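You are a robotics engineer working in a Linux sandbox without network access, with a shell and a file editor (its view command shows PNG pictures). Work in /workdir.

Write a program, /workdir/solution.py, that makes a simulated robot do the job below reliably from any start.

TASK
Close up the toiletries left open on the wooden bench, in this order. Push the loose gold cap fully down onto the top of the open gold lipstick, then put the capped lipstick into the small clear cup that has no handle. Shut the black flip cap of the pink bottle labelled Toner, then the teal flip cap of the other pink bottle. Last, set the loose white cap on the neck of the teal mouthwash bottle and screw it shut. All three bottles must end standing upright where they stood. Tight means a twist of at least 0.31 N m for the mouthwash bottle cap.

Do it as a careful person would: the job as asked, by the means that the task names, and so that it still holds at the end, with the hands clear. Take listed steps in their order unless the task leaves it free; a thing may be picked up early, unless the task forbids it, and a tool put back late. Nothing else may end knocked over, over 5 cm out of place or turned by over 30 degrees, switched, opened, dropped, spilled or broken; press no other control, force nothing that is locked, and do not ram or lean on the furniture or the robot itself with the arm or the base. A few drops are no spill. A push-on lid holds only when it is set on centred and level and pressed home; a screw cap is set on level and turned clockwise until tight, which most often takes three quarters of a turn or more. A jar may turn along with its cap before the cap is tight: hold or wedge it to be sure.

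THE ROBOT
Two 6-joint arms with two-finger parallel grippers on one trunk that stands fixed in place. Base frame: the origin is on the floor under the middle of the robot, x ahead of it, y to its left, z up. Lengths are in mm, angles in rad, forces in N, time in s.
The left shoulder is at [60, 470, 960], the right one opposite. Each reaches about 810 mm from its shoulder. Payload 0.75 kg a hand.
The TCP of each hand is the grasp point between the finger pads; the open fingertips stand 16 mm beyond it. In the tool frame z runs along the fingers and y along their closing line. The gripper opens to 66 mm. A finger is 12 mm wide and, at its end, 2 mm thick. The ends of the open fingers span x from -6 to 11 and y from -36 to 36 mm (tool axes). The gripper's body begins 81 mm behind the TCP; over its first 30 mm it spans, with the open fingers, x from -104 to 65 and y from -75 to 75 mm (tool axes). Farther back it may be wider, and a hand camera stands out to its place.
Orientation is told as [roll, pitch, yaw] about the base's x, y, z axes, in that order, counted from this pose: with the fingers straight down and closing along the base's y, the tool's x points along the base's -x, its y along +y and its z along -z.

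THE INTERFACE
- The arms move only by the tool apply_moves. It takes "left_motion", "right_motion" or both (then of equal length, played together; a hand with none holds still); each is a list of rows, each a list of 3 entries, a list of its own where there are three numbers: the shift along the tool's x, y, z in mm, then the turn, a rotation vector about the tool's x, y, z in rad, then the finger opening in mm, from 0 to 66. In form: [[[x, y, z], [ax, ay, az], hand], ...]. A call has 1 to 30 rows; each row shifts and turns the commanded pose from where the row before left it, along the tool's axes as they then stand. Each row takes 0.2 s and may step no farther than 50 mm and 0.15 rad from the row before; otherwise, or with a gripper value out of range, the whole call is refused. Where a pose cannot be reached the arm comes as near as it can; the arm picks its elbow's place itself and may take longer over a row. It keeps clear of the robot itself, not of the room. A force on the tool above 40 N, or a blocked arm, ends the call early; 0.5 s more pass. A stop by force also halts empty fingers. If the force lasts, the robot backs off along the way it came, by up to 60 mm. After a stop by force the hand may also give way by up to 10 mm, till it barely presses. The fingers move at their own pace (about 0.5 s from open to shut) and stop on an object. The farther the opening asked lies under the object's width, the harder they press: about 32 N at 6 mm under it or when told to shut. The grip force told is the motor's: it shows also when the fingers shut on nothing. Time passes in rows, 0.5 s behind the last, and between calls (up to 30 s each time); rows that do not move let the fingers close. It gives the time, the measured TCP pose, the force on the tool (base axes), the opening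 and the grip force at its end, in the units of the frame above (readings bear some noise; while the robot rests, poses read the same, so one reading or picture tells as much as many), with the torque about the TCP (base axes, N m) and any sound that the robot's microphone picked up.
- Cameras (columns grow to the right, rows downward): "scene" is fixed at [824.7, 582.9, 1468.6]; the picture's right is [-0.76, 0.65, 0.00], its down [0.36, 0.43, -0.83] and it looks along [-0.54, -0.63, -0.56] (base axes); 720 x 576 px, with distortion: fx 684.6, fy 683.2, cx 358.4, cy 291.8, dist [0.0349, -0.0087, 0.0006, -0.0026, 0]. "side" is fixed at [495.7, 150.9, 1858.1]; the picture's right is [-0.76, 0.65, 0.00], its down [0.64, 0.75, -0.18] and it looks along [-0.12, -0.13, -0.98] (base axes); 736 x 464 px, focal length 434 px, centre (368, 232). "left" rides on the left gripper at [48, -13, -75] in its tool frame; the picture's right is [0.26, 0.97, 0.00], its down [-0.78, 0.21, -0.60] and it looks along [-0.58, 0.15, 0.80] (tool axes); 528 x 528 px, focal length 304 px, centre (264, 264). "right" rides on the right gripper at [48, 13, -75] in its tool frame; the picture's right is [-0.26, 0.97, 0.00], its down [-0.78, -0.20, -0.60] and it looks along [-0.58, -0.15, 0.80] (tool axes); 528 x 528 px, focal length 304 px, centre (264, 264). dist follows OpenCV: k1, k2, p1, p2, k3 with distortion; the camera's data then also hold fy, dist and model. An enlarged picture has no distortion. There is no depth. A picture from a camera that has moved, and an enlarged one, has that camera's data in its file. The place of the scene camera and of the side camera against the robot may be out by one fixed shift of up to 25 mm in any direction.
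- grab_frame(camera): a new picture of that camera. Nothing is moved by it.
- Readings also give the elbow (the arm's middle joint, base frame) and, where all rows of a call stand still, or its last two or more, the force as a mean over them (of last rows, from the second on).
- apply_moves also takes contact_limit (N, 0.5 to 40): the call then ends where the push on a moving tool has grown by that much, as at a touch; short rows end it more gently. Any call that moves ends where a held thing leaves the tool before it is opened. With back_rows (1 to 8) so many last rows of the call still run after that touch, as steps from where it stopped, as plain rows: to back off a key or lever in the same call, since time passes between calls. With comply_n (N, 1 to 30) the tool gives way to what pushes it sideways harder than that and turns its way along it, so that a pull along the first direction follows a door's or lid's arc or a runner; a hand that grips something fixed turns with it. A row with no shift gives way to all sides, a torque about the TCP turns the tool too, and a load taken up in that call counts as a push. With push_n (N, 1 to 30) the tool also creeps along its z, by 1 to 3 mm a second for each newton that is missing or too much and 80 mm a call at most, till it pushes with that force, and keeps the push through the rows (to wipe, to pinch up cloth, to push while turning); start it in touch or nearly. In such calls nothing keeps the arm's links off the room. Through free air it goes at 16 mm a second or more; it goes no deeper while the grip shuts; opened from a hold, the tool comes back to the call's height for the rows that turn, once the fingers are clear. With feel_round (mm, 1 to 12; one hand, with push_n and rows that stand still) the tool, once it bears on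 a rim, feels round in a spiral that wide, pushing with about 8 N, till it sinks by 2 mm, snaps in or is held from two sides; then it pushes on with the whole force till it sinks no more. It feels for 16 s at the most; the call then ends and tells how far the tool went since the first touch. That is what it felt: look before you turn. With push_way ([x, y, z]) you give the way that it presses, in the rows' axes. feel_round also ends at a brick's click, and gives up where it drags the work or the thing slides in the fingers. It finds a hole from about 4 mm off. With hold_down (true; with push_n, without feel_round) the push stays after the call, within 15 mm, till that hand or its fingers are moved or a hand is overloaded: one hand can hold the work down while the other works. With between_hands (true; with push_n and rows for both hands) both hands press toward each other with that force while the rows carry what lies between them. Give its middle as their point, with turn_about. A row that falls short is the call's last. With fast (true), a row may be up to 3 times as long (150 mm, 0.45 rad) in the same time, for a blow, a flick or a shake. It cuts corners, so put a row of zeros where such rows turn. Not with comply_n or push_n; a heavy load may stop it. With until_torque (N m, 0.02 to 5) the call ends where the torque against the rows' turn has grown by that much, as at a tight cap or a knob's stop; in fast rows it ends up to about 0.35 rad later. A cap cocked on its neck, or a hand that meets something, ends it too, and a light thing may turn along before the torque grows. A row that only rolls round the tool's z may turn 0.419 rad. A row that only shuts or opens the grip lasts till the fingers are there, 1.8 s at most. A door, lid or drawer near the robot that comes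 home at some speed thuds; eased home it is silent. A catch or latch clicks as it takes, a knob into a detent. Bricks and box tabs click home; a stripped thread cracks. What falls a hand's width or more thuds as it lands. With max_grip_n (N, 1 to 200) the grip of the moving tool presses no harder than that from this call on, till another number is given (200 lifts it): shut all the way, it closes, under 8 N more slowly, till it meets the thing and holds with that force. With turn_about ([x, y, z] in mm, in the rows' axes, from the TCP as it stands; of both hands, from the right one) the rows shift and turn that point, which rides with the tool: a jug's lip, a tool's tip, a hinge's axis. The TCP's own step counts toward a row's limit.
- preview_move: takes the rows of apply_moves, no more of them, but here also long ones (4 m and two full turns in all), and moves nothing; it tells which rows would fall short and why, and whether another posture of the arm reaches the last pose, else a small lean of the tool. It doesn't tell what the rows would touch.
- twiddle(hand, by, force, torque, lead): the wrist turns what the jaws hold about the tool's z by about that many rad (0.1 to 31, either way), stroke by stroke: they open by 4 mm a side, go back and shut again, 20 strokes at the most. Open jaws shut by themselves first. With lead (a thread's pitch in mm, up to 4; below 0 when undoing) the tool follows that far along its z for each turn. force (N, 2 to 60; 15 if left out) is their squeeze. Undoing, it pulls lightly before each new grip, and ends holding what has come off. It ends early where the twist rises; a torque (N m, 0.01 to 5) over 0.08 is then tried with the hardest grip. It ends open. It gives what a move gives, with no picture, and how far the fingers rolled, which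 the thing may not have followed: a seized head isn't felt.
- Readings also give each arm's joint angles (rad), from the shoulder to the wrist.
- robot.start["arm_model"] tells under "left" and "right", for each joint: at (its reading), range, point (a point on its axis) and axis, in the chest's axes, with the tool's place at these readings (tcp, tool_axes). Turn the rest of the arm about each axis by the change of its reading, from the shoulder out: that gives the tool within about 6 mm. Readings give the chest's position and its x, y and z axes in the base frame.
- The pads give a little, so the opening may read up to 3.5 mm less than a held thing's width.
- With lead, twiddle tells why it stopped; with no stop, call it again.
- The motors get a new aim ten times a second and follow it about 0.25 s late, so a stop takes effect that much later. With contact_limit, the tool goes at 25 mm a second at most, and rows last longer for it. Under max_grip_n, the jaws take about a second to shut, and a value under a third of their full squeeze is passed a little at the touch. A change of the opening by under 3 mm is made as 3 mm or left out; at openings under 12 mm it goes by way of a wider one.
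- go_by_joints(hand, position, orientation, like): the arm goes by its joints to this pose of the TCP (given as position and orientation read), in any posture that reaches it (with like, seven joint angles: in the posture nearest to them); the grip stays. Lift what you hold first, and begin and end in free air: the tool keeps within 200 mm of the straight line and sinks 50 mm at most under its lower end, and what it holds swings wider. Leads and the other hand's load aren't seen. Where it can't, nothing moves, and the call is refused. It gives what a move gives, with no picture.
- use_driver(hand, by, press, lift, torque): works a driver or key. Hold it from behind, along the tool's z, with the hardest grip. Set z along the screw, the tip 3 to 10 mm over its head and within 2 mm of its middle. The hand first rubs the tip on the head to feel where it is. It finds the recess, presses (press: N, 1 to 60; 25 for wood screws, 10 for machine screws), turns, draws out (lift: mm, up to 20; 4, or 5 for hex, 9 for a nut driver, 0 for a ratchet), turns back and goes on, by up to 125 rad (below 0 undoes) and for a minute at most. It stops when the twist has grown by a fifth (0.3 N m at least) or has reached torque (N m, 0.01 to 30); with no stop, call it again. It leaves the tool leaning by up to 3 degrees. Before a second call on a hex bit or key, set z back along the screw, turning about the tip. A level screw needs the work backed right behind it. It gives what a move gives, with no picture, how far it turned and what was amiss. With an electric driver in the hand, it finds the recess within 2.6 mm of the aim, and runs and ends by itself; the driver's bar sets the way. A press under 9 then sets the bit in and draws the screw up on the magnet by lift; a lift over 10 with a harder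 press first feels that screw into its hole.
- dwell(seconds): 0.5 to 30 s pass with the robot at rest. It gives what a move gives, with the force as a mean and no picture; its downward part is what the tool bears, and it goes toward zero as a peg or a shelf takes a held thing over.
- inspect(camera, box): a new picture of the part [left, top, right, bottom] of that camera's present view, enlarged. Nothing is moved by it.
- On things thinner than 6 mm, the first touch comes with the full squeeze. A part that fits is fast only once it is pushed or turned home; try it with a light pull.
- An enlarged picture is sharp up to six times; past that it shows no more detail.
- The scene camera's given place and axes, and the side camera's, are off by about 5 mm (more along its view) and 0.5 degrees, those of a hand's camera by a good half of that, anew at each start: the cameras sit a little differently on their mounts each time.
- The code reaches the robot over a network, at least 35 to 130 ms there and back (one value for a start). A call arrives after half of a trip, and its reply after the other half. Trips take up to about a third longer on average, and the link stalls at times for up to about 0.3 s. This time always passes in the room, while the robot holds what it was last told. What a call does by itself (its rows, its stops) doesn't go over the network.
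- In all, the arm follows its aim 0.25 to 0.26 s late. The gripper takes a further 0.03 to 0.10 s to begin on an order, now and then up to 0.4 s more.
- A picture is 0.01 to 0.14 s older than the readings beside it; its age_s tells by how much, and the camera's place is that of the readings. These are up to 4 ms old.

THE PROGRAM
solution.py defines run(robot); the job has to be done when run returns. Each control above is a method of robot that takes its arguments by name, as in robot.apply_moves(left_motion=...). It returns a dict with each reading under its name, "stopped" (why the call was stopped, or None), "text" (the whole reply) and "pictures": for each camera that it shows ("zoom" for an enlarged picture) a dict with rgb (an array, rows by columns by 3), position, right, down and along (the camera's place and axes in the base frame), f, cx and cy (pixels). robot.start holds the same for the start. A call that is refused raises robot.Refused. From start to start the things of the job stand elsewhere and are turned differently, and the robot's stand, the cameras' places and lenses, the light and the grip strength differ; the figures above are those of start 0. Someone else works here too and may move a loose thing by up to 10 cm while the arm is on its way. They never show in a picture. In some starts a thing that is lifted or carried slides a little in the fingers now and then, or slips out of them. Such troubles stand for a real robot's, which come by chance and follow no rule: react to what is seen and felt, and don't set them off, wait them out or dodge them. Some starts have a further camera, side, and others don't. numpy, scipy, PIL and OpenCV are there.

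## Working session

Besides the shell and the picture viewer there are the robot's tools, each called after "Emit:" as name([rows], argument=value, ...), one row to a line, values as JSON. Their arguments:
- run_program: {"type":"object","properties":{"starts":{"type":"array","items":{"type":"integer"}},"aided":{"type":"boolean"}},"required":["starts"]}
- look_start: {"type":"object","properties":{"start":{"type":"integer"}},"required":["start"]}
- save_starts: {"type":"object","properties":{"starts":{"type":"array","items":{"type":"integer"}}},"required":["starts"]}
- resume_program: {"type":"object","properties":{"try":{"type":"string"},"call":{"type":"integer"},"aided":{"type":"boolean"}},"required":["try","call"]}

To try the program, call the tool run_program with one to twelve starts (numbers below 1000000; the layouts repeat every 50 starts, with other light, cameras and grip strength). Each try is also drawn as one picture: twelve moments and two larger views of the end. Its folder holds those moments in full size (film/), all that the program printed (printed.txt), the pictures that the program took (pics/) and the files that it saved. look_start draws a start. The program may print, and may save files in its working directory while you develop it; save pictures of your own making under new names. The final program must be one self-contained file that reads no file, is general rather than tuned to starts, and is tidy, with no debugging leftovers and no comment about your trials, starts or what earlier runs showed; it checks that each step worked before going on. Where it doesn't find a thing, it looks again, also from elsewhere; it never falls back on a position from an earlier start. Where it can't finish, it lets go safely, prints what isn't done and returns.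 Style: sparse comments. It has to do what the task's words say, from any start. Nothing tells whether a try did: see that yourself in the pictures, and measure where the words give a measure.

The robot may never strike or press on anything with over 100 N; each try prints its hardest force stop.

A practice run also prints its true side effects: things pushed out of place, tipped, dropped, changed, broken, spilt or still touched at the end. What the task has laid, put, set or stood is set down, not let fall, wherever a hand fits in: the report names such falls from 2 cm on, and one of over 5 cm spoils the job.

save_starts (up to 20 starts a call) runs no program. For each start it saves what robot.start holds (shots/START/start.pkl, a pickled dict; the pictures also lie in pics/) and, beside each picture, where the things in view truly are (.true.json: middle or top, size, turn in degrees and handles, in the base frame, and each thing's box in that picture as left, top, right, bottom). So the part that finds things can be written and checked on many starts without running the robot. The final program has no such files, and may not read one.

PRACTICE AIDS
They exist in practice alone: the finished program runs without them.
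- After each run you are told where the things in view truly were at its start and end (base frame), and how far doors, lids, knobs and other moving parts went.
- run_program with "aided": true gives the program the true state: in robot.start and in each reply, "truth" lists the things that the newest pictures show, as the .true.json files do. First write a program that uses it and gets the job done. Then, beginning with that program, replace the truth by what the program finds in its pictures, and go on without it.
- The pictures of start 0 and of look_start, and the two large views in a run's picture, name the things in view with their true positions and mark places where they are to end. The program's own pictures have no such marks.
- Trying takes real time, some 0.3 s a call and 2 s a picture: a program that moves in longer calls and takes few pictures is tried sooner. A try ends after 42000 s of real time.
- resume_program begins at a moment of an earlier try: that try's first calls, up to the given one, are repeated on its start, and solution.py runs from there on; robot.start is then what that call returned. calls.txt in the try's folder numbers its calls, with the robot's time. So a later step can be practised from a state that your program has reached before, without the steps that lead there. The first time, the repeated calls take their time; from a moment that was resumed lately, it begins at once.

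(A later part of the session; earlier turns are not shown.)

```bash
cd /workdir/dev; cat rec.py lg.sh ds.py ext.py plan1.py; ls /workdir /workdir/runs 2>/dev/null | head -80
```

```text
"""dev harness: record replies, replay them, continue live"""
import pickle, cv2, numpy as np, os, traceback, time
class EndOfTape(BaseException): pass
def pack(r):
    r=dict(r)
    r['pictures']={k:dict(v,rgb=cv2.imencode('.png',v['rgb'])[1]) for k,v in r.get('pictures',{}).items()}
    return r
def unpack(r):
    r=dict(r)
    r['pictures']={k:dict(v,rgb=cv2.imdecode(v['rgb'],1)) for k,v in r.get('pictures',{}).items()}
    return r
def load(run):
    out=[]
    with open(f'/workdir/runs/{run}/tape.pkl','rb') as f:
        while True:
            try: out.append(pickle.load(f))
            except EOFError: return out
def key(r): return [r.get(k) for k in ('left_position','right_position','left_joint angles','right_joint angles')]
def auto(robot,tape=None,upto=None):
    """resumed: check the tape against the robot's state"""
    if robot.start.get('time_s',0)==0: return Rec(robot)
    T=load(tape); last=[r for _,_,r in T[:upto+1] if 'left_position' in r][-1]
    if 'left_position' in robot.start:
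        d=max(abs(np.array(a)-b).max() for a,b in zip(key(last),key(robot.start)))
        assert d<1.5,('tape does not match',d)
    return Rec(robot,tape,upto)
class Rec:
    def __init__(s,robot=None,tape=None,upto=None,strict=True):
        s.robot=robot; s.n=0; s.tape=load(tape) if tape else None; s.upto=(len(s.tape)-1 if upto is None else upto) if tape else 0
        s.start=unpack(s.tape[0][2]) if tape else robot.start; s.truth={}; s.strict=strict; s.t=0
        s.Refused=robot.Refused if robot else type('Refused',(Exception,),{})
        s.f=open('tape.pkl','wb') if robot else None
        s.note('start',{},s.start)
    def note(s,name,kw,r):
        for t in r.get('truth',[]) or []: s.truth[t['name']]=t
        s.t=r.get('time_s',s.t)
        if s.f: pickle.dump((name,kw,pack(r)),s.f); s.f.flush()
    def __getattr__(s,name):
        def call(**kw):
            s.n+=1
            if s.n<=s.upto:
                nm,_,r=s.tape[s.n]
                if nm!=name: print('tape mismatch at',s.n,nm,name); raise EndOfTape()
                r=unpack(r)
            elif s.robot is None: raise EndOfTape()
            else: r=getattr(s.robot,name)(**kw)
            s.note(name,kw,r)
            if r.get('stopped'): print(f'   [{s.n}] stopped:',r['stopped'])
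            return r
        return call
#!/bin/bash
# lg.sh [run-prefix] : the log of a run (newest by default)
cd /workdir/runs; d=$(ls -d ${1:-[0-9]}* | tail -1); echo $d; cat $d/log.txt | sed 's/lipstick/l/g; s/mouthwash bottle/mw/g; s/ bottle//g; s/\[ */[/g; s/  */ /g'
from sol import *
import pickle,glob
np.set_printoptions(precision=2,suppress=True,linewidth=200)
def runs(): return sorted(f.split('/')[-2] for f in glob.glob('/workdir/runs/*/data.pkl'))
def get(run):
    D=pickle.load(open(f'/workdir/runs/{run}/data.pkl','rb')); out=[]
    for d in D['views']:
        v=View(dict(d['pic'],rgb=cv2.imdecode(d['pic']['rgb'],1)),d['p'],d['R']); v.tag=d['tag']; v.truth=d['truth']; v.tool=d['tool']
        if d['tool'] is not None:
            p,R=d['tool']
            for half in np.split(p+fingers(d['opening'])@R.T,2):
                v.hide(half)
        out.append(v)
    return D['bench'],out
def mont(ims,n,H,labels=None,out='/tmp/m.png'):
    ims=[cv2.resize(im,(int(im.shape[1]*H/im.shape[0]),H),interpolation=cv2.INTER_AREA) for im in ims]
    for im,l in zip(ims,labels or []): cv2.putText(im,l,(3,13),0,0.42,(255,255,0),1)
    W=max(i.shape[1] for i in ims); ims=[np.pad(i,((0,0),(0,W-i.shape[1]),(0,0))) for i in ims]
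    while len(ims)%n: ims.append(ims[0]*0)
    cv2.imwrite(out,np.vstack([np.hstack(ims[i:i+n]) for i in range(0,len(ims),n)])[...,::-1])
SHAPES = [LIPSTICK_CAP, LIPSTICK, CUP, TONER, CLEANSER, MOUTHWASH, SCREW_CAP]
def uv(d):
    v=View(dict(d['pic'],rgb=cv2.imdecode(d['pic']['rgb'],1)),d['p'],d['R']); v.hidden=cv2.imdecode(d['hidden'],0); return v
def sets(pat='*'):
    for f in sorted(glob.glob(f'/workdir/dev/sets/{pat}.pkl')): yield f.split('/')[-1][:-4],pickle.load(open(f,'rb'))
"""replay a tape with the sol.py it was made with, and keep the surveys and close looks"""
import sys,pickle,copy,rec,sol
from sol import *
def pv(v): return dict(pic=dict(v.picture,rgb=cv2.imencode('.png',v.rgb)[1]),p=v.p,R=v.R,hidden=cv2.imencode('.png',v.hidden)[1])
for run in sys.argv[1:]:
    rb=rec.Rec(None,run); out=dict(surveys=[],looks=[])
    o_s,o_l,o_r,o_z=Cell.survey,Cell.locate,sol.refine,Arm.zoom; st={}
    def sv(c,*a,**k):
        o_s(c,*a,**k); out['surveys'].append(dict(n=rb.n,views=[pv(v) for v in c.views],truth=copy.deepcopy(rb.truth),bench=c.calibration.bench,things={t.shape.name:(t.foot,t.lid) for t in c.things}))
    def zo(arm,view,points): st['view']=view; st['close']=o_z(arm,view,points); return st['close']
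    def lo(c,arm,t,*a,**k):
        before=t.foot; st.clear()
        try: return o_l(c,arm,t,*a,**k)
        finally:
            if 'close' in st: out['looks'].append(dict(n=rb.n,name=t.shape.name,before=before,foot=t.foot,view=pv(st['view']),close=pv(st['close']),tool=arm.pose,opening=arm.opening,side=arm.side,held=arm.held and (arm.held.shape.name,arm.held.at,arm.held.axes),truth=copy.deepcopy(rb.truth)))
    Cell.survey,Cell.locate,Arm.zoom=sv,lo,zo
    try: sol.run(rb)
    except (rec.EndOfTape,Exception) as e: print(run,'ended',repr(e)[:80])
    Cell.survey,Cell.locate,Arm.zoom=o_s,o_l,o_z
    pickle.dump(out,open(f'sets/{run}.pkl','wb')); print(run,rb.n,len(out['surveys']),len(out['looks']),flush=True)
import sys,pickle,time; from sol import *
np.set_printoptions(precision=2,suppress=True,linewidth=200)
L=pickle.load(open('layouts.pkl','rb')); start=pickle.load(open('/workdir/shots/0/start.pkl','rb'))
class R0: pass
def setup(l):
    rb=R0(); rb.start=start; job=Job(rb); cell=job.cell; cell.blanket=0
    for t in cell.things: t.foot=np.r_[l[t.shape.name][:2],850.]
    cell.nearest=min(t.foot[0] for t in cell.things)
    job.toner.lid=(0,100*DEG); job.cleanser.lid=(np.pi,100*DEG)
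    for arm in cell.arms: arm.q=arm.solve(arm.shoulder*[1,1,0]+[250,0,1140],attitude(0,0.25))
    return job,cell
def d(arm,R,P): 
    return f"({np.arccos(-R[2,2]):.2f},{(bearing(-R[:,0])-arm.heading(P)+np.pi)%(2*np.pi)-np.pi:+.1f})"
if __name__=='__main__':
  for i in range(int(sys.argv[1]),int(sys.argv[2])):
    job,cell=setup(L[i]); t=time.time(); out=[str(i)]
    arm,cap,stick=cell.left,job.gold_cap,job.lipstick
    try:
        visits = [([stick.above(h) for h in (64, 144)], 26, (stick,)), ([job.cup.above(h) for h in (75, 175)], 26, (job.cup,)),([cap.above(h) for h in (36, 106)], 43, (cap,))]
        Rs=cell.attitudes(arm,visits); out+=['lip']+[d(arm,R,v[0][0]) for R,v in zip(Rs,visits)]
        R=Rs[1]; stick.shape=CAPPED_LIPSTICK; stick.axes=rot_y(np.arctan2(R[2,0],R[2,2])); stick.at=PINCH-stick.axes[:,2]*63.6; arm.held=stick
        out+=[str(job.place_in_cup(arm,R).round())]; arm.held=None
    except Trouble as e: out.append(str(e))
    cell.things.remove(cap); cell.things.remove(stick)
    for bottle in (job.toner,job.cleanser):
        way=bottle.lid[0]
        def over(forward, height):
            return flat(way) * (bottle.shape.outline[-1, 0] + 0.6 - forward) + UP * (bottle.shape.height + 0.5 + height)
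        stops = [bottle.foot + over(*stop) for stop in ((-5, 65), (-28, 45), SWIPE[0], SWIPE[-1])]
        arm, other = sorted(cell.arms, key=lambda arm: norm(bottle.foot - arm.shoulder))
        try: out+=[arm.side[0]+d(arm,cell.attitudes(arm, [(stops, 0, (bottle,))], np.arange(0.12, 1.3, 0.06), FINGERTIP)[0],stops[0])]
        except Trouble as e: out.append(str(e))
        bottle.lid=None
    arm,cap,bottle=cell.right,job.white_cap,job.mouthwash
    try:
        visits=[([bottle.above(h) for h in (168, 220)], 45, (bottle,)), ([cap.above(h) for h in (10, 76)], 52, (cap,))]
        out+=['cap']+[d(arm,R,v[0][0]) for R,v in zip(cell.attitudes(arm,visits),visits)]
    except Trouble as e: out.append(str(e))
    cap.foot=bottle.above(NECK_SEAT); job.home=bottle.foot
    try:
        h,tu,turn,spot=job.plan_hold(); out+=[h.side,f'{turn:.1f}',str((spot-bottle.foot)[:2])]
    except Trouble as e: out.append(str(e))
    print(*out,f'{time.time()-t:.0f}s',flush=True)
/workdir:
dev
pics
runs
shots
solution.py
start0

/workdir/runs:
003_start0
004_start0
004_start5
005_start5
006_start0
007_start0
008_start0
009_start0
010_start0
011_start0
012_start0
013_start0
014_start0
015_start0
016_start0
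017_start0
018_start1
018_start3
019_start1
020_start2
020_start4
020_start7
021_start0
022_start1
022_start2
022_start3
022_start4
022_start5
022_start6
022_start7
022_start8
```

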